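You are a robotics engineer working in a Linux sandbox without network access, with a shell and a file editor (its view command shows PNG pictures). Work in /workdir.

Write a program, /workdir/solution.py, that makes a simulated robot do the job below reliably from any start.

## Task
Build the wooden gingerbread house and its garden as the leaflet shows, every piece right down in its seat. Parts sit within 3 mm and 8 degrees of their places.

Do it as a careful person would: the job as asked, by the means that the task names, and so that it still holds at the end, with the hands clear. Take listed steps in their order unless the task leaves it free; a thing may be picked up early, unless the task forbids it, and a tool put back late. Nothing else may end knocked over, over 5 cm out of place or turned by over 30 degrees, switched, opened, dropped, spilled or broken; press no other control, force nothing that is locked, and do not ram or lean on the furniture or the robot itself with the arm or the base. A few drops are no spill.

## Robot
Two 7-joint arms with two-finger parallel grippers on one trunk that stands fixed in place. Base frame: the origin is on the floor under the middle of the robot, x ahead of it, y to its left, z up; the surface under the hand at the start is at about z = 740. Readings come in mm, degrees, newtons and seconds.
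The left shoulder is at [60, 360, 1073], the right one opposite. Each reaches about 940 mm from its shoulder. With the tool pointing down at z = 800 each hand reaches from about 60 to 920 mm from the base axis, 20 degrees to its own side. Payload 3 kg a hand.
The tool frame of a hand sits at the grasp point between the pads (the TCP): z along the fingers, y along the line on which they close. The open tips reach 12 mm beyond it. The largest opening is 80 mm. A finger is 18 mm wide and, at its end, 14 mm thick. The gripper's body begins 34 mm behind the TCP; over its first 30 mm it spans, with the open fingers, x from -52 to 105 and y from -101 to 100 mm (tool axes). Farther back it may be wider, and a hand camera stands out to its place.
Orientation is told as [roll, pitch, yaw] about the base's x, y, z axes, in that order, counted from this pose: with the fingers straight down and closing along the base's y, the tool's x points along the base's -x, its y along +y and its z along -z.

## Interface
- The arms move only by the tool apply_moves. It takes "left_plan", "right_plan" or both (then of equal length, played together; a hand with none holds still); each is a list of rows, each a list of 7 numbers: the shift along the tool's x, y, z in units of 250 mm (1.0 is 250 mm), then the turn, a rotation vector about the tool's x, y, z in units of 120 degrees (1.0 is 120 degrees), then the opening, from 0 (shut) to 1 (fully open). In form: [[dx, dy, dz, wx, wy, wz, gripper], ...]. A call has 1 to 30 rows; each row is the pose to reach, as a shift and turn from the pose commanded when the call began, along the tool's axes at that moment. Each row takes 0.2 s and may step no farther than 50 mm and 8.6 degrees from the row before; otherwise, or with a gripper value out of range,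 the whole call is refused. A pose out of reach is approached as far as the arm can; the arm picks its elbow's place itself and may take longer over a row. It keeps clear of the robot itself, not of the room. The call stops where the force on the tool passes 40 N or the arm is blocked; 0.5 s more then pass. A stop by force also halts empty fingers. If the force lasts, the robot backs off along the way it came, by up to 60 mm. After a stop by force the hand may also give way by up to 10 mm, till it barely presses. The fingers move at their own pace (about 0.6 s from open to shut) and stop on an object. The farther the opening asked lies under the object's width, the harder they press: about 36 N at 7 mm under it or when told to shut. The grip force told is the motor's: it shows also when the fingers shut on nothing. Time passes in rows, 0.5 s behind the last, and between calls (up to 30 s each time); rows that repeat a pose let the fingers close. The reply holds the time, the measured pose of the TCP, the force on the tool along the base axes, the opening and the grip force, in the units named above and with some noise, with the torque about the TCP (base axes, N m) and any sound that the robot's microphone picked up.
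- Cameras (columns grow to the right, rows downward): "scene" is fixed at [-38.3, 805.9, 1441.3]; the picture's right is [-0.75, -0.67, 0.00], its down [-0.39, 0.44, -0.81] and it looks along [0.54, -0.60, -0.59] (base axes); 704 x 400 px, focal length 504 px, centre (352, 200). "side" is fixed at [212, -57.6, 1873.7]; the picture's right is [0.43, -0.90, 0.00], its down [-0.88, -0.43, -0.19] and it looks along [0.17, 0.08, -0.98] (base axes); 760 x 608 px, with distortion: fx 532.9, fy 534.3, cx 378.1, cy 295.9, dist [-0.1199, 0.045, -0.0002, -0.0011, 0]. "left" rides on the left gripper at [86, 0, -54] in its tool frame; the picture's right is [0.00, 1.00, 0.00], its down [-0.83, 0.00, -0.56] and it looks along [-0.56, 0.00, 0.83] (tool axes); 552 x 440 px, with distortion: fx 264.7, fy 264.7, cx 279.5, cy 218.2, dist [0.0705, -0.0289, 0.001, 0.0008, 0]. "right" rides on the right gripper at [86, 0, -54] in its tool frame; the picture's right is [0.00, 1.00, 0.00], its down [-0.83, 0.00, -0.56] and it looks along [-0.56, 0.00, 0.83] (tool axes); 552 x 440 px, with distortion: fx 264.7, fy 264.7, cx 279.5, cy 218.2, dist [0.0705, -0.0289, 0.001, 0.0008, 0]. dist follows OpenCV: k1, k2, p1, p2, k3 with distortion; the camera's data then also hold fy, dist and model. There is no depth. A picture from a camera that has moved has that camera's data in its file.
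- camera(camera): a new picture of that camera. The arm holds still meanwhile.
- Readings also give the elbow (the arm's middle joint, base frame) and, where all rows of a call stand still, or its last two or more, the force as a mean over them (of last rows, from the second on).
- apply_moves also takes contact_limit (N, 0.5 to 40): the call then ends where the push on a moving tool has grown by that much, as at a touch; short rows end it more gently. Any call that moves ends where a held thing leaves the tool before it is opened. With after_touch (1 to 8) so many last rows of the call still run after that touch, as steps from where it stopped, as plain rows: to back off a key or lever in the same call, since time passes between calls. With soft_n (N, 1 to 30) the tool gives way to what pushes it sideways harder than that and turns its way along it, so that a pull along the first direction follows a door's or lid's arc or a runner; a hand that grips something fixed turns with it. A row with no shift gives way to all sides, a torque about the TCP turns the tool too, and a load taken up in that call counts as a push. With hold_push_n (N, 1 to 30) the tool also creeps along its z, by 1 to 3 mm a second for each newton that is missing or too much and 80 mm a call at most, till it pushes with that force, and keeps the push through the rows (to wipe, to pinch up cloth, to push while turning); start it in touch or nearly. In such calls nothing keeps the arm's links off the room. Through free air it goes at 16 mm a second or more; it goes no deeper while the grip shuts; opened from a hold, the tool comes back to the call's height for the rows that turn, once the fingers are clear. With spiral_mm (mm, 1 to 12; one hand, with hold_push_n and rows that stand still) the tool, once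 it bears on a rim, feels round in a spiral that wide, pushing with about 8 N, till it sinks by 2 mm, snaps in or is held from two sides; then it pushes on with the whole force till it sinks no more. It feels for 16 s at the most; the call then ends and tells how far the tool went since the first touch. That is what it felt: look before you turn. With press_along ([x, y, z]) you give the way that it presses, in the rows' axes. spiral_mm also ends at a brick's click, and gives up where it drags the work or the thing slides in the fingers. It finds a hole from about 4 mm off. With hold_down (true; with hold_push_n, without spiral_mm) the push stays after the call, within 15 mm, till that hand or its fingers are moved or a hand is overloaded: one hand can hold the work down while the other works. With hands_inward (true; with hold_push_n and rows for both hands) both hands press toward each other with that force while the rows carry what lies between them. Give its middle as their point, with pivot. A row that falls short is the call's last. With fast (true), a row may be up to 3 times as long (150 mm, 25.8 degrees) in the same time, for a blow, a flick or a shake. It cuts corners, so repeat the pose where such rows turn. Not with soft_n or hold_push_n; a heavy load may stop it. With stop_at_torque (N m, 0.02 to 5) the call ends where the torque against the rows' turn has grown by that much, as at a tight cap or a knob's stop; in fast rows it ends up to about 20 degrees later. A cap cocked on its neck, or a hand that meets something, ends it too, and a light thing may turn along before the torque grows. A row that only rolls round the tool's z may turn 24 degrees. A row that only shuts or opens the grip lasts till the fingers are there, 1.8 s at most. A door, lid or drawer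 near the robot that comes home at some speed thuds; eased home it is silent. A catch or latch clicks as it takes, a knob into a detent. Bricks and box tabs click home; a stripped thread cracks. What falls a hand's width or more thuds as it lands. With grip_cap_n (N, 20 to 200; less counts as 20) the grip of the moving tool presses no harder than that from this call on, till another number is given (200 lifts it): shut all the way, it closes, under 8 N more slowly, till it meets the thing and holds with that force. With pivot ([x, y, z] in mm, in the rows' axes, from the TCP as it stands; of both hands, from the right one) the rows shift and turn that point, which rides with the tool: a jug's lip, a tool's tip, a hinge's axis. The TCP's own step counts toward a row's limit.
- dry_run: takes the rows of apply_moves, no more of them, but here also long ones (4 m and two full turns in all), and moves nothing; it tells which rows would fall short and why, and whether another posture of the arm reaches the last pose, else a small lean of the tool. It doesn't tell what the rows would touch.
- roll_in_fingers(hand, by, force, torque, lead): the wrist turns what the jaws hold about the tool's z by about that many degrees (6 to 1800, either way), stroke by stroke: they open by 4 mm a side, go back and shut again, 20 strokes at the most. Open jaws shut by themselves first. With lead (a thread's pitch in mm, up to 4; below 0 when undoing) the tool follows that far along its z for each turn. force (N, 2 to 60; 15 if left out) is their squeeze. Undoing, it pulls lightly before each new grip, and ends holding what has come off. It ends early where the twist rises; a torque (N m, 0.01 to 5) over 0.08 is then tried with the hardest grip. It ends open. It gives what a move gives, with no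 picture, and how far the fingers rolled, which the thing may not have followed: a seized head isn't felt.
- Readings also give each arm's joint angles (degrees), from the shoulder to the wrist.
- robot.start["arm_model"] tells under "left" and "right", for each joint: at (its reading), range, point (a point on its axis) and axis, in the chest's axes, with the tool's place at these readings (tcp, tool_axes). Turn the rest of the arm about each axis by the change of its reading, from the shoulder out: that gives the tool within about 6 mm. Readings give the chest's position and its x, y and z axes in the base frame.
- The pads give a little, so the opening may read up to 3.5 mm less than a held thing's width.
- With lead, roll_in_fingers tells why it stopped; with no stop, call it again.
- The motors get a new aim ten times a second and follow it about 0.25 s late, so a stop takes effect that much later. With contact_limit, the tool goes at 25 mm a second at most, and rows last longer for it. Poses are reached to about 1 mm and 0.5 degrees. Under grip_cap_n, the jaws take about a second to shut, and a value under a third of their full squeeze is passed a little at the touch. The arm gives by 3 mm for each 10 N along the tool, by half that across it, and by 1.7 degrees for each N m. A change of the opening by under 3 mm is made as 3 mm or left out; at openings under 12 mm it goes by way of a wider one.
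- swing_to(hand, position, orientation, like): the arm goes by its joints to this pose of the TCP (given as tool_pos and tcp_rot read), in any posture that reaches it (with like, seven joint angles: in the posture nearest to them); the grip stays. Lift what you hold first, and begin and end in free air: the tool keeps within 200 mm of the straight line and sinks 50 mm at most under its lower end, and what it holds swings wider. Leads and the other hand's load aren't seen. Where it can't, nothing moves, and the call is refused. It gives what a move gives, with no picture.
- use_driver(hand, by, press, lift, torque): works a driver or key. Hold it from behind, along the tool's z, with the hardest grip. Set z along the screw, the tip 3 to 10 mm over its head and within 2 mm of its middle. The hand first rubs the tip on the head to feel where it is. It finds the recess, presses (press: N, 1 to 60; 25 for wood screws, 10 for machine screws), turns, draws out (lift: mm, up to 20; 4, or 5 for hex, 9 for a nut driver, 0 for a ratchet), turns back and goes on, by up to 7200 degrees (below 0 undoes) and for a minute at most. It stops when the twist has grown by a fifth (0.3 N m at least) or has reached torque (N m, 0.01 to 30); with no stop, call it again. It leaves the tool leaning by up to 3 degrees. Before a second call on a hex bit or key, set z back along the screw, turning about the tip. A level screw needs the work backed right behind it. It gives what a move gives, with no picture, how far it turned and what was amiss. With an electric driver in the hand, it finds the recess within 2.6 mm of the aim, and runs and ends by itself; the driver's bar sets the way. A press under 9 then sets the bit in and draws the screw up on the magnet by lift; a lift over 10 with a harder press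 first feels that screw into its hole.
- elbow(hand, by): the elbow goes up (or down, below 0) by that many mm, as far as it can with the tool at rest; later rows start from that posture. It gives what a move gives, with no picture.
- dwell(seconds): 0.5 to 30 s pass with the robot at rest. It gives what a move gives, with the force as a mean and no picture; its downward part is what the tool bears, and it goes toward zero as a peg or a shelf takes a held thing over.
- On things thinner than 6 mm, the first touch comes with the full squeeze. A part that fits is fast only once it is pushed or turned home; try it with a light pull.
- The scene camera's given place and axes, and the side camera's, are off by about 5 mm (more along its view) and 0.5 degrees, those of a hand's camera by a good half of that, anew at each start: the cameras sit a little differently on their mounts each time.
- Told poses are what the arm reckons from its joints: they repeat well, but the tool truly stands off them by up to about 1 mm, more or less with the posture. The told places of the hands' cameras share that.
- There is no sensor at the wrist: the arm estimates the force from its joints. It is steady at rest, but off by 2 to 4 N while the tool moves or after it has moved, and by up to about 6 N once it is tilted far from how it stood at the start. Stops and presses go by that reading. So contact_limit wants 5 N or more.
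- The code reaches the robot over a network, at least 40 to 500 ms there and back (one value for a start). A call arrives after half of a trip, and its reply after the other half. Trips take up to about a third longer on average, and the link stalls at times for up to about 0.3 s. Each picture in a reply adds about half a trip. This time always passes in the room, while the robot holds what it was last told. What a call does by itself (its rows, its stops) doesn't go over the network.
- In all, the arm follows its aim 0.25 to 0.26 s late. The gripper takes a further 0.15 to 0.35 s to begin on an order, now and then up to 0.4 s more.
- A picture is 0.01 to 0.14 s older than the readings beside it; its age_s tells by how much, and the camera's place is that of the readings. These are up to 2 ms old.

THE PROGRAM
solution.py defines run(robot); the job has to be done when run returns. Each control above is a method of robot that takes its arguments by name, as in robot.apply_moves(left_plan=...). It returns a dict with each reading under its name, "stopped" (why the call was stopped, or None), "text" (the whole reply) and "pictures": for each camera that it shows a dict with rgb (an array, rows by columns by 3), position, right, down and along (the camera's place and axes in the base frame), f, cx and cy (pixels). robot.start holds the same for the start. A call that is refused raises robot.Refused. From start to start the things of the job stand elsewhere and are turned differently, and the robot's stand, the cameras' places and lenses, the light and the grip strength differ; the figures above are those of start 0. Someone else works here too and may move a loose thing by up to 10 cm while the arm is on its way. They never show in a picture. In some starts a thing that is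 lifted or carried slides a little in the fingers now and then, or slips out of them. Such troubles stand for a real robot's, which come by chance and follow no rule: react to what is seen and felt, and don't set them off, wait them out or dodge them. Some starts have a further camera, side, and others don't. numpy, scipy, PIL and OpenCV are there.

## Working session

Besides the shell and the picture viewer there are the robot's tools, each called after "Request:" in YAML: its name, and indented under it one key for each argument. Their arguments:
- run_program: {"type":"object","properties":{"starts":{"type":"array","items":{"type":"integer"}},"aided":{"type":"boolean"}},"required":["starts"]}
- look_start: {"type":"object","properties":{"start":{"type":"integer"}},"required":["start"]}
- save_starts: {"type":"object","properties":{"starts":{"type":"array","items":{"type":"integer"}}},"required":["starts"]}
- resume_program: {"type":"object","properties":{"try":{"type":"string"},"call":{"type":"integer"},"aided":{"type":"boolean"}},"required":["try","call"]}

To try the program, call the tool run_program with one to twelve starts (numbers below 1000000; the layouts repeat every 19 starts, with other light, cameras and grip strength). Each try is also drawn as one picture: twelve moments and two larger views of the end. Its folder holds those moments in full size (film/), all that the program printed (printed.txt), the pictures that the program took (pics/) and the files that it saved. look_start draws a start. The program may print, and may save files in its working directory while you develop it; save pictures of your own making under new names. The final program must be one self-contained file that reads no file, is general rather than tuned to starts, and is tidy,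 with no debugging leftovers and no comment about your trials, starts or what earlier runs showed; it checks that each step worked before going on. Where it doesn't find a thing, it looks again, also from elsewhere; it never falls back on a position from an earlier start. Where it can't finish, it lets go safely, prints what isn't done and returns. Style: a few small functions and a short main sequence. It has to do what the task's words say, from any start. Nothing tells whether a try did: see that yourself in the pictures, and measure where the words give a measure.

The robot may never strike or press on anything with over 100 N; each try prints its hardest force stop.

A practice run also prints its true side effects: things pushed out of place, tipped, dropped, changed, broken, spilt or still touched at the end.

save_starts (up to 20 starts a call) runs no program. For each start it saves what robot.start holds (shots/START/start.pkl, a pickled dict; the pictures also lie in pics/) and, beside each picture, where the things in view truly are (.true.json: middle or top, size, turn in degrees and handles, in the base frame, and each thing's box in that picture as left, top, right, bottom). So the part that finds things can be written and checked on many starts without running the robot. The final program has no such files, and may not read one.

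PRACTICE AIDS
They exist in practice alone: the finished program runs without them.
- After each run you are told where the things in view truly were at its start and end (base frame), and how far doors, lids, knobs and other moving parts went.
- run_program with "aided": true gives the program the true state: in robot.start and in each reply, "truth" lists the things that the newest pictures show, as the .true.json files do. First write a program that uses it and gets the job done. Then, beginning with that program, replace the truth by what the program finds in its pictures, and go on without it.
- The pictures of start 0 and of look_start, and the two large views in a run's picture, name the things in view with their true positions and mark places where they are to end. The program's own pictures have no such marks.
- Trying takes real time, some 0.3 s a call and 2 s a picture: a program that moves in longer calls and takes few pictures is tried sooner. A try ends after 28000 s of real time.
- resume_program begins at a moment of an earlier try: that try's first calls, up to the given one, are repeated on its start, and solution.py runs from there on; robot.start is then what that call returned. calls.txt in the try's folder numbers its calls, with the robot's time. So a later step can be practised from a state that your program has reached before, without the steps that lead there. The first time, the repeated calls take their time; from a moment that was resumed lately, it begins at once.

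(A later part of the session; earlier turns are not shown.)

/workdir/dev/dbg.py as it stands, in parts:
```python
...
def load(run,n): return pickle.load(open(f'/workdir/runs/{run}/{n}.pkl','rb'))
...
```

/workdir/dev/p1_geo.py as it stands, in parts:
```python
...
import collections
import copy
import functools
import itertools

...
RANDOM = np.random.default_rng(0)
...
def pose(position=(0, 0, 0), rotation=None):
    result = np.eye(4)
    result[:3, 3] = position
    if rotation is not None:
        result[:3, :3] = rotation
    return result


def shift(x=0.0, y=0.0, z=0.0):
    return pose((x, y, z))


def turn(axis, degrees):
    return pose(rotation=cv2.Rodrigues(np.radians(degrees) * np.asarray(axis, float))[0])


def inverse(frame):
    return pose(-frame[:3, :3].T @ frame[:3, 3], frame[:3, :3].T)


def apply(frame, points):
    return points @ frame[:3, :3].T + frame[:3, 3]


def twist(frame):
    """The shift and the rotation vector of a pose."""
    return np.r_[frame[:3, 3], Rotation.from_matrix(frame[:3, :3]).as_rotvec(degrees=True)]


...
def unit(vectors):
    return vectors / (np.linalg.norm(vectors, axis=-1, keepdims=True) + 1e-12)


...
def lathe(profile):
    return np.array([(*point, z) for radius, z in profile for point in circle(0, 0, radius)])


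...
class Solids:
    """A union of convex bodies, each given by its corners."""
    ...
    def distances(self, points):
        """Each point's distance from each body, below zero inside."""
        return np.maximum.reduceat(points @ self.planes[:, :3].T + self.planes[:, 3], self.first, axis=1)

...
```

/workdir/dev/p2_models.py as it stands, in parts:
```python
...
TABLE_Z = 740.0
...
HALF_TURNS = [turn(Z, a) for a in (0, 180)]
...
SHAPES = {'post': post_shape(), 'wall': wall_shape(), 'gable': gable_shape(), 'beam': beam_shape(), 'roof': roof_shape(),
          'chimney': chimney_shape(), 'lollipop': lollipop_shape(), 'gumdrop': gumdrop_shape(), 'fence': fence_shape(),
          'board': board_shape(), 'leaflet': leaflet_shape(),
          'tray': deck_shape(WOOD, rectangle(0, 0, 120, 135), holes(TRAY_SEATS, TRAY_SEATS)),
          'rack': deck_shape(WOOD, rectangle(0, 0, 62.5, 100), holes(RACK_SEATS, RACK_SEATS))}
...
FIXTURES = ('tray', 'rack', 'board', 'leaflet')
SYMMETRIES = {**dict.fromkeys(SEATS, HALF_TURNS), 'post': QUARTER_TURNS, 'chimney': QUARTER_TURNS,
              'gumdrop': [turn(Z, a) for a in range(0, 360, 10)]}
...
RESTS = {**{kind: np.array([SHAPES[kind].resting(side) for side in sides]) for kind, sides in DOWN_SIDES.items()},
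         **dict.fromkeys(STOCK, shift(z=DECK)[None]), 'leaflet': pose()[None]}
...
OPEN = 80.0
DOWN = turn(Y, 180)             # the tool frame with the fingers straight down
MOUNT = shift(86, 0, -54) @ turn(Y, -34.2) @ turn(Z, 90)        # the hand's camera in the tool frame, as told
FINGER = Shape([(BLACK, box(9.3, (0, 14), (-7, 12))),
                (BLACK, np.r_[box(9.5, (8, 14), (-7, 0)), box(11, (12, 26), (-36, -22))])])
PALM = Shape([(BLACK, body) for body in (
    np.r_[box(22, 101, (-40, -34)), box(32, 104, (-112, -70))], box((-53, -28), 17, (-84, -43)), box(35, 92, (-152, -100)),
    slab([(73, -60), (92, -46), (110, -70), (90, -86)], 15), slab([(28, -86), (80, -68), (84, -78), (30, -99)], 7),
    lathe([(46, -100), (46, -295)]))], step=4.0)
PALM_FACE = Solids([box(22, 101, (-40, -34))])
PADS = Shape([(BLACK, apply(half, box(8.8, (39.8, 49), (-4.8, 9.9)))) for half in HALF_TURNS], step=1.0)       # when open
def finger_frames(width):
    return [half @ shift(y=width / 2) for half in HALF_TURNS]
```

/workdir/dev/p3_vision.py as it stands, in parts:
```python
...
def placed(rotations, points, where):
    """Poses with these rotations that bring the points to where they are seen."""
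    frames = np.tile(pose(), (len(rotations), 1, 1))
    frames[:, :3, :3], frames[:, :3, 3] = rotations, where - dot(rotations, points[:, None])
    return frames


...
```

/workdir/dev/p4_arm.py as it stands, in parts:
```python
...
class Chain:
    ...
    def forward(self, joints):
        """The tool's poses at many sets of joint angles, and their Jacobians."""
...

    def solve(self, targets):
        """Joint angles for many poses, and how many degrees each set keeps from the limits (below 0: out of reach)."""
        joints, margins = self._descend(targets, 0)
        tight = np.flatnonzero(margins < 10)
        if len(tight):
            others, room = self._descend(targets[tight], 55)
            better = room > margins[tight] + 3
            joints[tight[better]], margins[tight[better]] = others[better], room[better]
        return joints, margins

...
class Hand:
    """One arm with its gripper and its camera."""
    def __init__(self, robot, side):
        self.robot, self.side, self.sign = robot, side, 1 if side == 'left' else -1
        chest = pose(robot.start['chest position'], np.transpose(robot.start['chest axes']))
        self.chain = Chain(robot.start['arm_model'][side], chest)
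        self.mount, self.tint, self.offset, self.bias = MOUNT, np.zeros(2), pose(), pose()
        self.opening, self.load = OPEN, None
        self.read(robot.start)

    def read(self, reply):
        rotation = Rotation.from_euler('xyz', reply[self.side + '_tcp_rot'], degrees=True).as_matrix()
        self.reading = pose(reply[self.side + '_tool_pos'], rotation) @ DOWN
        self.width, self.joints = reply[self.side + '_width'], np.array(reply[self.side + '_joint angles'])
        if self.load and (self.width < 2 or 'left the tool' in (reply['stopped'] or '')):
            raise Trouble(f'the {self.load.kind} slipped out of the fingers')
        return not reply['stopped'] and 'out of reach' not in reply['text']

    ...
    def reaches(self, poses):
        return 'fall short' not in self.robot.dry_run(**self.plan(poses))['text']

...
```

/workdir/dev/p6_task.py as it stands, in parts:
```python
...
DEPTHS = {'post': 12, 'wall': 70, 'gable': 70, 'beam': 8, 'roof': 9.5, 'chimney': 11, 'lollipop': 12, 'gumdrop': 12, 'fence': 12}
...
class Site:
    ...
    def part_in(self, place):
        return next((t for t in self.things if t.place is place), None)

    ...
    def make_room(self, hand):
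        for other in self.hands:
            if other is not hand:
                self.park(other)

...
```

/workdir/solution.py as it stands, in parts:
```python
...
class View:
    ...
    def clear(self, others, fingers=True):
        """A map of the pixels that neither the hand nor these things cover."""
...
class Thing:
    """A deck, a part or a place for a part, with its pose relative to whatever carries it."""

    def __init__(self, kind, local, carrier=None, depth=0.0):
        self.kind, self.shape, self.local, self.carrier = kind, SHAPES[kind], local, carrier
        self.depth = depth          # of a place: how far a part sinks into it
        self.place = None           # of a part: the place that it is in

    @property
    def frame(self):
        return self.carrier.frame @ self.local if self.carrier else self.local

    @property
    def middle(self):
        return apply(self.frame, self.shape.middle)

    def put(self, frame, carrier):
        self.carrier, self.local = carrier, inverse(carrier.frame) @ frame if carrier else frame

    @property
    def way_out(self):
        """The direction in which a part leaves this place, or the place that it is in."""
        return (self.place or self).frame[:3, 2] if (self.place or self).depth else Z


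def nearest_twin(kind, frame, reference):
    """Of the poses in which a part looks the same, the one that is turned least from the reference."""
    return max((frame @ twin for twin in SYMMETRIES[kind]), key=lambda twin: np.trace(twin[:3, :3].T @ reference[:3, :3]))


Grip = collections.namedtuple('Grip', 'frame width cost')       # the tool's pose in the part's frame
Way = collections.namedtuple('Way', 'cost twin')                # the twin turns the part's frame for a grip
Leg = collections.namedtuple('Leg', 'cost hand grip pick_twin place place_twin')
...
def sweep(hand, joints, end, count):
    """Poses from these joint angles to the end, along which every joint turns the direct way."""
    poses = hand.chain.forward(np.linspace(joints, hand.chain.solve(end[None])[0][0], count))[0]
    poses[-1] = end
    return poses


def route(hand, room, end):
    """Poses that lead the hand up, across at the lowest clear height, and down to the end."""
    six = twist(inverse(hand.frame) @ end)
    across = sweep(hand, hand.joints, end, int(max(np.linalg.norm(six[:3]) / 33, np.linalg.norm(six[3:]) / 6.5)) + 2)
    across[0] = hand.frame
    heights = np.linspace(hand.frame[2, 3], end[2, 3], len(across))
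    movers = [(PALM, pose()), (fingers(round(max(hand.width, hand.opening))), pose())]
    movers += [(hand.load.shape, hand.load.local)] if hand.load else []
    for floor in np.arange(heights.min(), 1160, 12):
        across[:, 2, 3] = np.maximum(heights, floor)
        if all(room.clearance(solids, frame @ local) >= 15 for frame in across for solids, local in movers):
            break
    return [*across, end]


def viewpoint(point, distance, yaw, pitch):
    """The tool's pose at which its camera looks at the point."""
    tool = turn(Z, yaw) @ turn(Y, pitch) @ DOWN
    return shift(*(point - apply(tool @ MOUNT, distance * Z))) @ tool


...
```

View /workdir/runs/009_start4/film.png

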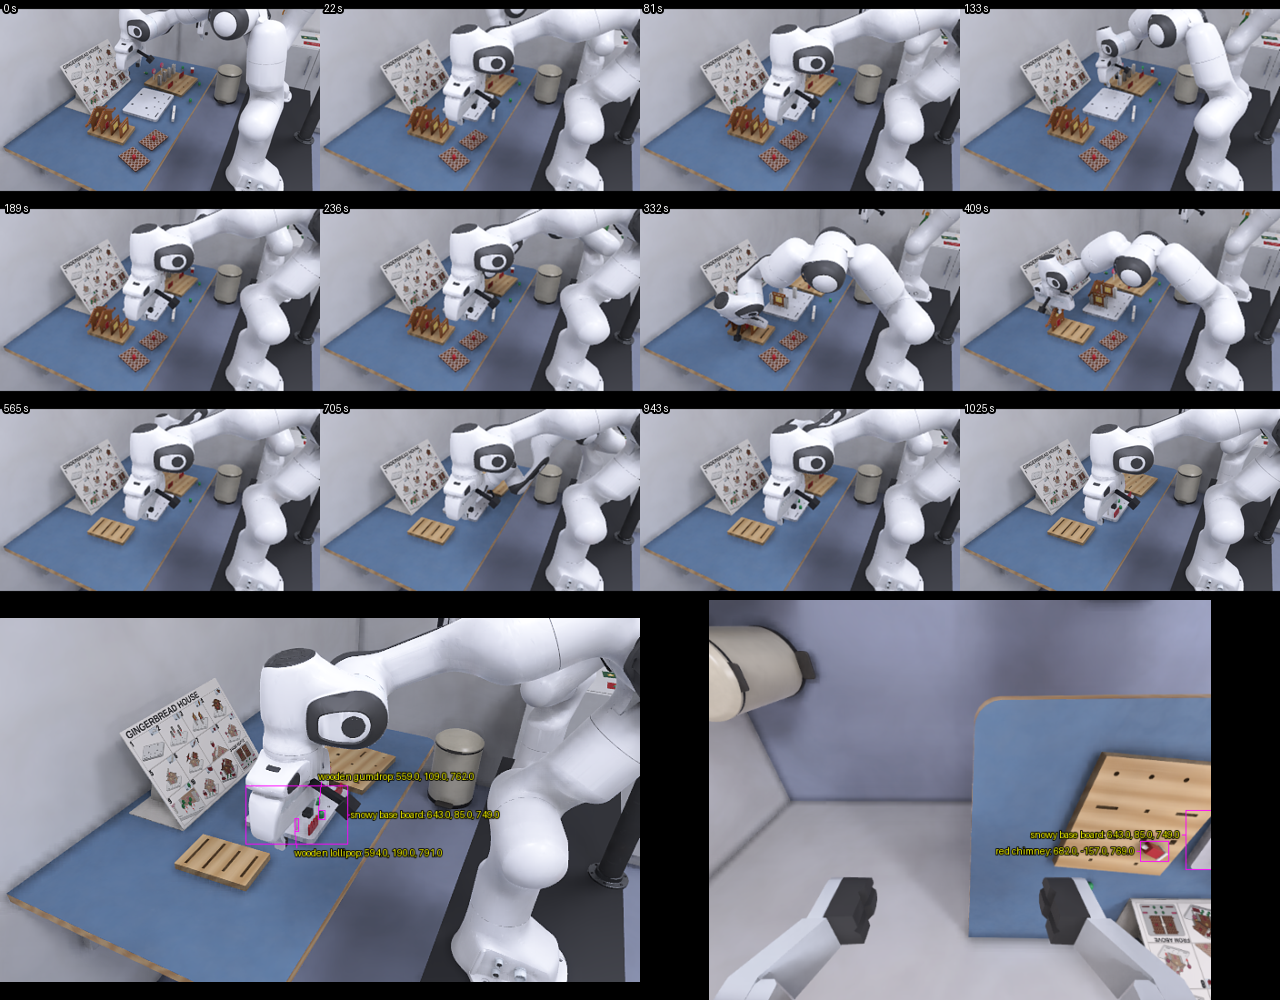

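```bash
cd /workdir/dev; python - <<'E'
import json
for i in range(19):
    t=json.load(open(f'/workdir/shots/{i}/pics/000_scene.true.json'))['things']
    print(i,' | '.join(f"{x['name'].split()[-1][:4]} {x['centre'][0]:.0f},{x['centre'][1]:.0f} y{x['yaw']:.0f}"+(f" t{x['tilt']:.0f}" if x.get('tilt',0)>5 else '') for k,x in enumerate(t) if k in (0,1,5,9,10,11,12,15)))
E
```

```text
0 boar 541,78 y-86 | post 548,-125 y-90 | wall 534,326 y-77 | beam 362,146 y-14 | pane 403,339 y-19 | pane 576,555 y-56 | chim 356,-199 y-59 | gumd 695,-229 y-172
1 boar 673,49 y-179 | post 603,-188 y-94 | wall 621,364 y-107 | beam 471,16 y-178 | pane 469,281 y-156 | pane 486,442 y160 | chim 428,-23 y139 | gumd 430,143 y87
2 boar 578,30 y-90 | post 600,-203 y-90 | wall 576,315 y-94 | beam 412,60 y161 | pane 419,251 y-4 | pane 473,426 y14 | chim 391,-356 y-127 | gumd 559,-138 y45
3 boar 628,-70 y-90 | post 662,-276 y-90 | wall 598,261 y-104 | beam 455,-23 y158 | pane 490,138 y-2 | pane 472,301 y108 | chim 747,-522 y55 t86 | gumd 621,-229 y-62
4 boar 643,85 y-88 | post 672,-112 y-96 | wall 628,369 y-87 | beam 477,116 y-161 | pane 485,338 y-15 | pane 508,482 y70 | chim 548,-375 y111 | gumd 628,-401 y-104
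5 boar 525,136 y12 | post 478,-63 y-88 | wall 489,409 y-98 | beam 285,155 y174 | pane 313,303 y0 | pane 442,617 y-39 | chim 448,-367 y35 | gumd 617,-79 y-1
6 boar 535,-92 y-88 | post 548,-275 y-90 | wall 515,162 y-77 | beam 378,-166 y-155 | pane 376,140 y-90 | pane 518,386 y-135 | chim 706,-87 y-50 | gumd 469,-526 y8
7 boar 677,-24 y-92 | post 638,-271 y-93 | wall 595,263 y-93 | beam 428,-231 y179 | pane 473,228 y-103 | pane 553,420 y144 | chim 508,-8 y-180 | gumd 856,-403 y72
8 boar 601,30 y-89 | post 631,-239 y-108 | wall 606,339 y-94 | beam 409,37 y-167 | pane 466,261 y153 | pane 501,490 y-127 | chim 624,-503 y-87 t86 | gumd 443,-105 y-150
9 boar 610,69 y-92 | post 646,-116 y-91 | wall 624,359 y-87 | beam 439,129 y-148 | pane 506,310 y-4 | pane 557,532 y-180 | chim 488,-406 y-24 | gumd 771,-25 y19
10 boar 542,90 y176 | post 548,-125 y-90 | wall 530,385 y-126 | beam 349,59 y173 | pane 384,295 y55 | pane 423,554 y-138 | chim 513,-383 y-149 t86 | gumd 340,161 y15
11 boar 627,135 y175 | post 606,-103 y-86 | wall 569,457 y-116 | beam 415,189 y133 | pane 431,355 y-33 | pane 459,615 y-155 | chim 381,-140 y-57 | gumd 388,-251 y176
12 boar 553,68 y-90 | post 615,-113 y-91 | wall 571,336 y-98 | beam 393,-159 y17 | pane 429,337 y-61 | pane 576,579 y-52 | chim 558,-400 y7 | gumd 719,39 y95
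13 boar 694,40 y-94 | post 652,-214 y-86 | wall 631,311 y-96 | beam 474,43 y156 | pane 493,231 y14 | pane 524,465 y-148 | chim 806,-196 y120 | gumd 436,-195 y-146
14 boar 681,-79 y0 | post 698,-275 y-90 | wall 650,186 y-96 | beam 497,41 y172 | pane 535,192 y7 | pane 667,371 y-147 | chim 843,-145 y89 | gumd 593,-539 y-16
15 boar 619,53 y-100 | post 599,-181 y-90 | wall 589,379 y-122 | beam 439,108 y-21 | pane 448,293 y-165 | pane 434,449 y1 | chim 390,-235 y-44 | gumd 395,-286 y-2
16 boar 507,-19 y-89 | post 467,-266 y-86 | wall 479,228 y-88 | beam 366,-21 y7 | pane 364,195 y-5 | pane 340,339 y9 | chim 670,-343 y52 | gumd 292,-159 y4
17 boar 648,-4 y174 | post 653,-183 y-83 | wall 644,289 y-89 | beam 455,-50 y22 | pane 508,235 y23 | pane 598,427 y104 | chim 782,-158 y66 t86 | gumd 449,-255 y31
18 boar 665,94 y-80 | post 644,-130 y-92 | wall 651,377 y-85 | beam 490,-5 y-10 | pane 481,325 y170 | pane 506,478 y179 | chim 578,-456 y-80 | gumd 426,174 y-84
```

```bash
cd /workdir/dev; OMP_NUM_THREADS=1 python - <<'E'
import time; t=time.time()
import pickle
def note(*a,**k): pass
for f in ('p1_geo','p2_models','p3_vision','p4_arm'): exec(open(f+'.py').read())
np.set_printoptions(precision=2,suppress=True,linewidth=170)
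print(time.time()-t)
class R: start=pickle.load(open('../shots/0/start.pkl','rb'))
for side in('left','right'):
    h=Hand(R,side); c=h.chain
    print(apply(inverse(c.tool),c.points)); print(c.axes@c.tool[:3,:3]); print(c.at,c.limits.T)
for k in RESTS: print(k,[ (r[2,:3].round(2),round(r[2,3],1)) for r in RESTS[k]], len(SHAPES[k].cloud),len(SHAPES[k].edges))
import resource; print(resource.getrusage(0).ru_maxrss/1e3)
E
```

```text
1.059100866317749
[[ 473.35  263.58  -65.52]
 [ 473.35  263.58  -65.52]
 [ 457.35  257.2  -381.09]
 [ 385.33  217.04 -376.55]
 [  76.59   43.33 -207.05]
 [  76.59   43.33 -207.05]
 [   0.04    0.04 -100.  ]]
[[ 0.    0.    1.  ]
 [-0.37  0.93  0.  ]
 [ 0.05  0.02  1.  ]
 [-0.49  0.87  0.01]
 [ 0.69  0.39 -0.61]
 [-0.49  0.87 -0.  ]
 [ 0.   -0.   -1.  ]]
[ 21.78   3.04   7.43 124.59  -0.52  52.3   29.48] [[-164.  -99. -164.   30. -164.  -33. -209.]
 [ 164.   99.  164.  174.  164.  179.  119.]]
[[ 475.08    0.53  -78.14]
 [ 475.08    0.53  -78.14]
 [ 511.18    1.   -392.05]
 [ 429.28    1.   -401.53]
 [  88.04    0.24 -207.03]
 [  88.04    0.24 -207.03]
 [  -0.03   -0.09 -100.  ]]
[[-0.    0.   -1.  ]
 [-0.01  1.    0.  ]
 [ 0.11  0.   -0.99]
 [-0.    1.    0.  ]
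 [-0.75 -0.    0.67]
 [-0.    1.    0.  ]
 [-0.   -0.    1.  ]]
[ -0.71  -6.58   0.71 138.37   0.12  48.19  -0.15] [[-164.  -99. -164.   30. -164.  -33. -209.]
 [ 164.   99.  164.  174.  164.  179.  119.]]
wall [(array([-0., -1.,  0.]), np.float64(3.0))] 875 782
gable [(array([-0., -1.,  0.]), np.float64(3.0))] 1623 1096
lollipop [(array([-0., -1.,  0.]), np.float64(5.0))] 417 495
fence [(array([-0., -1.,  0.]), np.float64(3.0))] 502 528
post [(array([0., 0., 1.]), np.float64(12.0)), (array([-1.,  0.,  0.]), np.float64(10.0)), (array([-0.,  0., -1.]), np.float64(70.0))] 601 668
beam [(array([0., 0., 1.]), np.float64(6.0)), (array([-1.,  0.,  0.]), np.float64(7.0)), (array([-0.,  0., -1.]), np.float64(20.0))] 595 378
chimney [(array([0., 0., 1.]), np.float64(11.0)), (array([-1.  ,  0.  ,  0.07]), np.float64(10.0)), (array([-0.,  0., -1.]), np.float64(35.0))] 381 564
gumdrop [(array([0., 0., 1.]), np.float64(12.0)), (array([-0.99, -0.13,  0.  ]), np.float64(8.8))] 191 840
roof [(array([0., 0., 1.]), np.float64(6.0)), (array([-0.45,  0.  , -0.89]), np.float64(24.1)), (array([-0.  , -0.32, -0.95]), np.float64(25.1))] 1327 1770
board [(array([0., 0., 1.]), np.float64(18.0))] 3466 980
tray [(array([0., 0., 1.]), np.float64(18.0))] 3915 916
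rack [(array([0., 0., 1.]), np.float64(18.0))] 1852 716
leaflet [(array([0., 0., 1.]), np.float64(0.0))] 3403 892
93.032
```

```bash
cd /workdir/dev; cat > p5_plan.py <<'E'
# ---------------------------------------------------------------- things and grips

class Thing:
    """A deck, a part or a place for a part, with its pose relative to whatever carries it."""

    def __init__(self, kind, local, carrier=None, depth=0.0):
        self.kind, self.shape, self.local, self.carrier = kind, SHAPES[kind], local, carrier
        self.depth = depth          # of a place: how far a part sinks into it
        self.place = None           # of a part: the place that it is in

    @property
    def frame(self):
        return self.carrier.frame @ self.local if self.carrier else self.local

    @property
    def middle(self):
        return apply(self.frame, self.shape.middle)

    def put(self, frame, carrier):
        self.carrier, self.local = carrier, inverse(carrier.frame) @ frame if carrier else frame

    @property
    def way_out(self):
        """The direction in which a part leaves this place, or the place that it is in."""
        return (self.place or self).frame[:3, 2] if (self.place or self).depth else Z


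def nearest_twin(kind, frame, reference):
    """Of the poses in which a part looks the same, the one that is turned least from the reference."""
    return max((frame @ twin for twin in SYMMETRIES[kind]), key=lambda twin: np.trace(twin[:3, :3].T @ reference[:3, :3]))


@dataclasses.dataclass(eq=False)
class Grip:
    frame: np.ndarray           # the tool's pose in the part's frame
    width: float
    cost: float = 0.0
    play: float = 0.25          # degrees by which the part may lean between the pads


SPARE = 8.0                     # by which the fingers open wider than a part


def upright_grips(width, z, tilts, xs=(0,), yaw=0, floor=-99, play=0.25):
    """Grips from above on an upright part, leaning about the line on which the fingers close; the tips stay above the floor."""
    result = []
    for x, tilt in itertools.product(xs, tilts):
        tips = 12 * np.cos(np.radians(tilt)) + 9.3 * abs(np.sin(np.radians(tilt)))
        frame = turn(Z, yaw) @ shift(x, 0, max(z, floor + 1.5 + tips)) @ turn(Y, tilt) @ DOWN
        result.append(Grip(frame, width, (x / 20) ** 2, play))
    return result


LEANS = (-50, -40, -25, -10, 0, 10, 25, 40, 50)
UPRIGHT_GRIPS = {
    'post': upright_grips(20, 59, LEANS),
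    'wall': upright_grips(6, 81, (-35, -25, -15, 0, 15, 25, 35), (-26, -13, 0, 13, 26)),
    'gable': upright_grips(6, 108, LEANS[1:-1]) + upright_grips(6, 104, LEANS[1:-1], (-24, 24)),
    'beam': upright_grips(14, 13, LEANS[1:-1], (-20, 0, 20), 90) + upright_grips(14, 13, LEANS, (-40, 40), 90),
    'roof': [grip for yaw in range(0, 180, 30) for grip in upright_grips(18, 0, range(-30, 31, 15), yaw=yaw, floor=6, play=2)],
    'chimney': upright_grips(24, 30, LEANS),
    'lollipop': upright_grips(10, 67, LEANS),
    'gumdrop': upright_grips(18, 0, (-55, -45, -35, -20, 0, 20, 35, 40, 45), floor=0),
    'fence': upright_grips(56, 18, LEANS, yaw=90) + upright_grips(6, 22, LEANS)}


def pinches(axis, width, *points):
    """Lines on which the fingers can close on a part, each as (point, direction, width), with their twins."""
    lines = [(np.array(point, float), np.array(axis, float)) for point in points]
    lines += [(point * (-1, -1, 1), axis * (-1, -1, 1)) for point, axis in lines if point[0] or point[1]]
    return [(point, axis, width) for point, axis in lines]


PINCHES = {
    'post': pinches(Y, 20, (0, 0, 59), (0, 0, 35), (0, 0, 12)),
    'wall': pinches(Y, 6, (0, 0, 77), (28, 0, 77), (30, 0, 43), (28, 0, 10), (0, 0, 10))
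    + pinches(X, 79, (0, 0, 72), (0, 0, 43), (0, 0, 15)),
    'gable': pinches(Y, 6, (0, 0, 108), (24, 0, 104), (50, 0, 86), (76, 0, 79), (39, 0, 36), (38, 0, 10), (0, 0, 10))
    + pinches((0.3, 0, 0.954), 22, (64, 0, 79.6)),
    'beam': pinches(X, 14, (0, 0, 10), (0, 40, 10)) + pinches(Z, 26, (0, 0, 7), (0, 25, 7)),
    'roof': [pinch for yaw in range(0, 180, 30) for pinch in pinches(turn(Z, yaw)[:3, 0], 18, (0, 0, 17))]
    + pinches(X, 60, (0, 0, -3), (0, 25, -3)) + pinches(Z, 6, (0, 52, 3), (30, 52, 3), (-30, 52, 3))
    + pinches(Z, 12, (24, 25, 0), (24, -25, 0)),
    'chimney': pinches(Y, 24, (0, 0, 29)) + pinches(Y, 20, (0, 0, 12)) + pinches(Y, 7, (0, 0, -7)) + pinches(Z, 46, (0, 0, 12)),
    'lollipop': pinches(Y, 10, (0, 0, 65)) + pinches(X, 34, (0, 0, 63)) + pinches(X, 7, (0, 0, 25)) + pinches(Y, 7, (0, 0, 25)),
    'gumdrop': pinches(Y, 18, (0, 0, 9)) + pinches(Z, 32, (0, 0, 4)),
    'fence': pinches(Y, 6, (0, 0, 14), (18, 0, 14)) + pinches(X, 56, (0, 0, 18), (0, 0, 8))}


@functools.cache
def fingers(opening):
    return Solids([apply(frame, hull.points) for frame in finger_frames(opening) for hull in FINGER.hulls])


def pinch_poses(line, toward):
    """The two poses of the tool that close on this line and point as nearly as they can toward that direction."""
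    point, axis = line
    along = unit(toward - axis * (toward @ axis))
    return [pose(point, np.c_[np.cross(axis, along), axis, along]) @ half for half in HALF_TURNS]


def fitted_grips(kind, frame, room):
    """Grips on a part that lies in this pose, drawn back toward a corner of the pads till the tips are clear."""
    result = []
    frame_twin = min(SYMMETRIES[kind], key=lambda twin: abs((frame @ twin)[2, 1]).round(2))
    for point, axis, width in PINCHES[kind]:
        line = apply(frame @ frame_twin, point), (frame @ frame_twin)[:3, :3] @ axis
        for upright, tilt in itertools.product(pinch_poses(line, -Z) if abs(line[1][2]) < 0.8 else [], LEANS):
            tool = upright @ turn(Y, tilt)
            corner = np.array([-7.9 * np.clip(4 * tool[2, 0], -1, 1), 0, 10.4])
            for share in (0, 0.3, 0.5, 0.7, 0.8, 0.9, 0.95, 1):
                drawn = tool @ shift(*-share * corner)
                if room.clearance(fingers(width + SPARE), drawn, 3) > (2 if share < 0.85 else 0.75):
                    result.append(Grip(inverse(frame) @ drawn, width, 1 + share + 2 * (width > 70), 2))
                    break
    return result


@functools.cache
def grips_in_air(kind):
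    """Grips from all sides that keep the hand clear of the part."""
    room, result = Room([(SHAPES[kind], shift(z=1500))]), []
    for point, axis, width in PINCHES[kind]:
        for upright, tilt in itertools.product(pinch_poses((point, axis), np.array([1e-3, 1e-6, -1])), range(0, 360, 30)):
            grip = Grip(upright @ turn(Y, tilt), width, 1 + 4 * (width > 70), 1)
            if all(room.clearance(solids, shift(z=1500) @ grip.frame @ shift(z=-back), 4) > 2
                   for solids in (PALM, fingers(width + SPARE)) for back in (0, 15, 30)):
                result.append(grip)
    return result


@functools.cache
def usual_grips(kind):
    """The grips for a part that stands, and those for one that lies on the table."""
    lying = [shift(z=TABLE_Z) @ rest for rest in RESTS[kind] if abs(rest[2, 2]) < 0.5]
    return UPRIGHT_GRIPS[kind] + [grip for frame in lying for grip in fitted_grips(kind, frame, Room([(SHAPES[kind], frame)]))]


# ---------------------------------------------------------------- free ways

class Room:
    """What a hand has to keep clear of: the table, and shapes each with its pose."""

    def __init__(self, solids):
        self.cloud = np.concatenate([np.zeros((1, 3))] + [apply(frame, shape.cloud) for shape, frame in solids]).T.astype(np.float32)
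        self.flats = [(shape, inverse(frame)) for shape, frame in solids if shape in map(SHAPES.get, FIXTURES)]

    def clearance(self, solids, frame, enough=16):
        corners = apply(frame, solids.corners)
        low, high = corners.min(0) - enough, corners.max(0) + enough
        near = self.cloud[:, ((self.cloud > low[:, None]) & (self.cloud < high[:, None])).all(0)].T
        near = apply(inverse(frame), near)
        near = near[((near > solids.corners.min(0) - enough) & (near < solids.corners.max(0) + enough)).all(1)]
        return min(corners[:, 2].min() - TABLE_Z, solids.distances(near).min(initial=enough),
                   *[shape.distances(apply(to_shape, corners)).min() for shape, to_shape in self.flats])

    def crowding(self, tools, width):
        """The cost of passing through these poses with open fingers; infinite where the hand would touch."""
        palm, tips = 12, 3.5
        for tool in tools:
            palm = min(palm, self.clearance(PALM, tool, palm))
            tips = min(tips, self.clearance(fingers(width + SPARE), tool, tips))
            if palm < 2.5 or tips < 0.7:
                return np.inf
        return ((12 - palm) / 4) ** 2 + ((3.5 - tips) / 1.8) ** 2


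def slides_off(tool, way_out):
    """Tells whether open fingers can leave a part in this direction."""
    return abs(tool[:3, 1] @ way_out) < 0.1 and tool[:3, 2] @ way_out < -0.4


def backed(tool, distance, way_out):
    """The pose this far along the way by which an open hand comes to a part and leaves it."""
    back = 0 if slides_off(tool, way_out) else min(distance, 25)
    return shift(*(distance - back) * way_out) @ tool @ shift(z=-back)


def strain(margins):
    return np.where(margins > 2, (np.maximum(20 - margins, 0) / 9) ** 2, np.inf)


def sweep(hand, joints, end, count):
    """Poses from these joint angles to the end, along which every joint turns the direct way."""
    poses = hand.chain.forward(np.linspace(joints, hand.chain.solve(end[None])[0][0], count))[0]
    poses[-1] = end
    return poses


def route(hand, room, end):
    """Poses that lead the hand up, across at the lowest clear height, and down to the end."""
    six = twist(inverse(hand.frame) @ end)
    turns = np.abs(hand.chain.solve(end[None])[0][0] - hand.joints).max()
    across = sweep(hand, hand.joints, end, int(max(np.linalg.norm(six[:3]) / 33, np.linalg.norm(six[3:]) / 6.5, turns / 9)) + 2)
    across[0] = hand.frame
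    heights = np.linspace(hand.frame[2, 3], end[2, 3], len(across))
    movers = [(PALM, pose()), (fingers(round(max(hand.width, hand.opening))), pose())]
    movers += [(hand.load.shape, hand.load.local)] if hand.load else []
    for floor in np.arange(heights.min(), max(heights.min() + 1, 1160), 12):
        across[:, 2, 3] = np.maximum(heights, floor)
        if all(room.clearance(solids, frame @ local) >= 15 for frame in across for solids, local in movers):
            break
    return [*across, end]


def viewpoint(point, distance, yaw, pitch):
    """The tool's pose at which its camera looks at the point."""
    tool = turn(Z, yaw) @ turn(Y, pitch) @ DOWN
    return shift(*(point - apply(tool @ MOUNT, distance * Z))) @ tool


# ---------------------------------------------------------------- planning how a part gets to its place

Way = collections.namedtuple('Way', 'cost twin')        # the twin turns the part's frame for a grip
Leg = collections.namedtuple('Leg', 'cost hand grip pick_twin place place_twin taker', defaults=[None])
HEIGHTS = (0, 10, 25, 45, 70, 100)


def ways_to_hold(site, place, holds, solids):
    """For each of these pairs of a hand and a grip, the best way to hold a part at this place, if there is one."""
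    room, result = Room(solids), {}
    near = Room([*solids, (place.shape, place.frame)])

    @functools.cache
    def crowding(grip, number):
        tool = place.frame @ SYMMETRIES[place.kind][number] @ grip.frame
        cost = near.crowding([backed(tool, height, place.way_out) for height in HEIGHTS], grip.width)
        if cost < np.inf and not slides_off(tool, place.way_out):
            cost = max(cost, room.crowding([shift(*height * place.way_out) @ tool for height in HEIGHTS], grip.width))
        return cost + 4 * sum(np.abs(twist(inverse(tool) @ failed)).max() < 9 for failed in site.failures)

    for hand in site.hands:
        cases = [(grip, number, place.frame @ twin @ grip.frame) for holder, grip in holds if holder is hand
                 for number, twin in enumerate(SYMMETRIES[place.kind])]
        cases = [case for case in cases if case[2][2, 3] - 207 * case[2][2, 2] > TABLE_Z + 110 and case[2][2, 2] < 0.1]
        if not cases:
            continue
        tools = np.array([tool for _, _, tool in cases])
        joints, margins = hand.chain.solve(shift(*40 * place.way_out) @ tools)
        costs = (np.degrees(np.arccos(np.minimum(-tools[:, 2, 2], 1))) / 30) ** 2 + strain(margins)
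        for k in np.argsort(costs):
            grip, number, tool = cases[k]
            best = result.get((hand, grip), Way(np.inf, None)).cost
            if costs[k] < best and costs[k] + crowding(grip, number) < best:
                if room.clearance(WRIST, hand.chain.wrist(tool, joints[k])) > 0:
                    result[hand, grip] = Way(costs[k] + crowding(grip, number), SYMMETRIES[place.kind][number])
    return result


def ways_to_pick(site, part, solids):
    if part.carrier in site.hands:
        return {(part.carrier, Grip(inverse(part.local), part.carrier.grip.width, 0, part.carrier.grip.play)): Way(0, pose())}
    grips = UPRIGHT_GRIPS[part.kind] if part.frame[2, 2] > 0.5 else []
    if not part.place:
        grips = grips + fitted_grips(part.kind, part.frame, Room([*solids, (part.shape, part.frame)]))
    return ways_to_hold(site, part, list(itertools.product(site.hands, grips)), solids)


def spare_holes(site, kind, goal):
    """Empty holes in which a part can stand on its way."""
    kinds = ('chimney', 'lollipop') if kind in ('chimney', 'lollipop') else (kind,)
    holes = [place for place in site.stores + site.seats
             if place.kind in kinds and place.local[2, 3] <= 0 and place is not goal and not site.part_in(place)]
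    return [place if place.kind == kind else Thing(kind, place.local, place.carrier, DEPTHS[kind]) for place in holes]


def spare_spots(site, kind, solids, count=14):
    """Poses just above free spots of the table, in which a part rests steadily."""
    rests = [rest for rest in RESTS[kind] if abs(rest[2, 2]) < 0.5 or rest[2, 2] > 0.9 and kind in ('roof', 'beam')]
    room, spots = Room(solids), []
    for x, y in RANDOM.uniform((site.bounds[0, 0] + 50, -450), (640, 450), (500, 2)):
        frame = shift(x, y, TABLE_Z + 2) @ turn(Z, RANDOM.uniform(0, 360)) @ rests[RANDOM.integers(len(rests))]
        corners = apply(frame, SHAPES[kind].corners)[:, :2]
        if len(spots) < count and (corners > site.bounds[0] + 30).all() and (corners < site.bounds[1] - 30).all():
            if room.clearance(SHAPES[kind], shift(z=18) @ frame, 20) >= 19.9:
                spots.append(Thing(kind, frame))
    return spots


def hands_apart(giver, taker):
    """Tells whether two hands with these grips can come to a part and leave it without touching each other."""
    other = inverse(giver.frame) @ taker.frame
    if np.linalg.norm(other[:3, 3]) < 22 or other[2, 2] > 0.3:
        return False
    room = Room([(shape, shift(z=1500) @ frame) for shape, frame in hand_bodies(giver.width + SPARE)])
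    return all(room.clearance(solids, shift(z=1500 + leave) @ other @ shift(z=-come)) > gap
               for come, leave in ((0, 0), (30, 0), (70, 0), (0, 30), (0, 70))
               for solids, gap in ((PALM, 14), (fingers(taker.width + SPARE), 5)))


def meeting(room, giver, giver_grip, taker, taker_grip, shape):
    """A pose in the air at which both hands reach a part with these grips, and its cost."""
    count = 3000
    frames = placed(Rotation.random(count, RANDOM).as_matrix(), np.tile(shape.middle, (count, 1)),
                    RANDOM.uniform((380, -200, 900), (640, 200, 1080), (count, 3)))
    ends = [(hand, frames @ grip.frame) for hand, grip in ((giver, giver_grip), (taker, taker_grip))]
    costs = sum(4 * np.maximum(tools[:, 2, 2] + 0.5, 0) ** 2 + 4 * np.maximum(hand.sign * tools[:, 1, 2] + 0.4, 0) ** 2
                for hand, tools in ends) + (frames[:, 2, 3] - 900) / 100
    best = np.argsort(costs)[:120]
    costs = costs[best] + sum(strain(hand.chain.solve(tools[best] @ shift(z=-40))[1] - 5) for hand, tools in ends)
    for cost, k in sorted(zip(costs, best))[:30]:
        if cost < np.inf and all(room.clearance(solids, frame, 40) >= 40 for solids, frame in
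                                 [(shape, frames[k])] + [(PALM, tools[k] @ shift(z=-back)) for _, tools in ends for back in (0, 80)]):
            if all(room.clearance(WRIST, hand.chain.wrist(tools[k], hand.chain.solve(tools[k][None])[0][0]), 30) >= 30
                   for hand, tools in ends):
                return frames[k], cost
    return None, np.inf


def handovers(part, start, onward, solids, count=5):
    """Legs at whose end the other hand takes the part."""
    pairs = [(way.cost + grip.cost + cost + 10, hand, grip, way.twin, taker, Grip(twin @ taken.frame, taken.width, 0, taken.play))
             for (hand, grip), way in start.items() for (taker, taken), cost in onward.items() if taker is not hand
             for twin in SYMMETRIES[part.kind][::len(SYMMETRIES[part.kind]) // 5 + 1]]
    pairs.sort(key=lambda pair: pair[0] + 3 * (pair[2].frame[:3, 2] @ pair[5].frame[:3, 2]))
    room, legs = Room(solids), []
    for cost, hand, grip, twin, taker, taken in itertools.islice((p for p in pairs[:4000] if hands_apart(p[2], p[5])), 3 * count):
        frame, extra = meeting(room, hand, grip, taker, taken, part.shape) if len(legs) < count else (None, np.inf)
        if frame is not None:
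            legs.append(Leg(cost + extra, hand, grip, twin, Thing(part.kind, frame), pose(), (taker, taken)))
    return legs


def plan(site, part, goal, detour=False):
    """The first leg of the easiest way to the goal: direct, or by way of a spare hole, the other hand or a free spot."""
    solids = site.solids(part)
    start, onward, legs = ways_to_pick(site, part, solids), {}, []

    def consider(place, grips):
        ways = ways_to_hold(site, place, {*start, *itertools.product(site.hands, grips)}, solids)
        beyond = 0 if place is goal else 6 + min((ways[hold].cost + onward[hold] for hold in ways if hold in onward), default=np.inf)
        for (hand, grip), way in ways.items() if beyond < np.inf else ():
            cost = way.cost + grip.cost + beyond
            onward[hand, grip] = min(cost, onward.get((hand, grip), np.inf))
            if (hand, grip) in start and not (detour and place is goal):
                legs.append(Leg(cost + start[hand, grip].cost, hand, grip, start[hand, grip].twin, place, way.twin))

    def best(limit):
        legs.sort(key=lambda leg: leg.cost)
        while legs and legs[0].cost < min(onward.values()) + limit:
            if in_reach(site, part, legs[0]):
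                return legs[0]
            legs.pop(0)

    if not start:
        return None
    consider(goal, UPRIGHT_GRIPS[part.kind])
    if leg := best(10):
        return leg
    for place in spare_holes(site, part.kind, goal):
        consider(place, UPRIGHT_GRIPS[part.kind])
    if leg := best(20):
        return leg
    for place in spare_spots(site, part.kind, solids):
        consider(place, usual_grips(part.kind))
    if leg := best(24):
        return leg
    legs += handovers(part, start, onward, solids)
    return best(np.inf)


def in_reach(site, part, leg):
    """Asks the robot whether the arm follows the whole leg."""
    hand, poses, joints = leg.hand, [], leg.hand.joints
    site.make_room(hand)
    for place, twin in ((part, leg.pick_twin), (leg.place, leg.place_twin))[part.carrier is hand:]:
        tool = place.frame @ twin @ leg.grip.frame
        above = shift(*80 * place.way_out) @ tool
        poses += [*sweep(hand, joints, above, 8)[1:], tool, above]
        joints = hand.chain.solve(above[None])[0][0]
    return hand.reaches(poses)


E
python - <<'E'
import re
s=open('/workdir/dev/p1_geo.py').read()
s=s.replace("import copy\n","import copy\nimport dataclasses\n"); open('/workdir/dev/p1_geo.py','w').write(s)
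s=open('/workdir/dev/p2_models.py').read()
s=s.replace("""PALM_FACE =""","""WRIST = Solids([lathe([(30, -58), (58, -30), (65, 0), (58, 30), (30, 58)])[::3]])
PALM_FACE =""")
s=s.rstrip('\n')+'''


def hand_bodies(width):
    return [(PALM, pose())] + [(FINGER, frame) for frame in finger_frames(width)]


'''
open('/workdir/dev/p2_models.py','w').write(s)
s=open('/workdir/dev/p4_arm.py').read()
s=s.replace('''    def solve(self, targets):''','''    def wrist(self, tool, joints):
        """Where the wrist is with the tool at this pose."""
        last = turn(self.axes[6] @ self.tool[:3, :3], self.at[6] - joints[6])
        return pose(apply(tool @ last @ inverse(self.tool), self.points[5]))

    def solve(self, targets):''')
s=s.replace("self.opening, self.load = OPEN, None","self.opening, self.load, self.grip = OPEN, None, None")
open('/workdir/dev/p4_arm.py','w').write(s)
E
```

```text
(no output)
```

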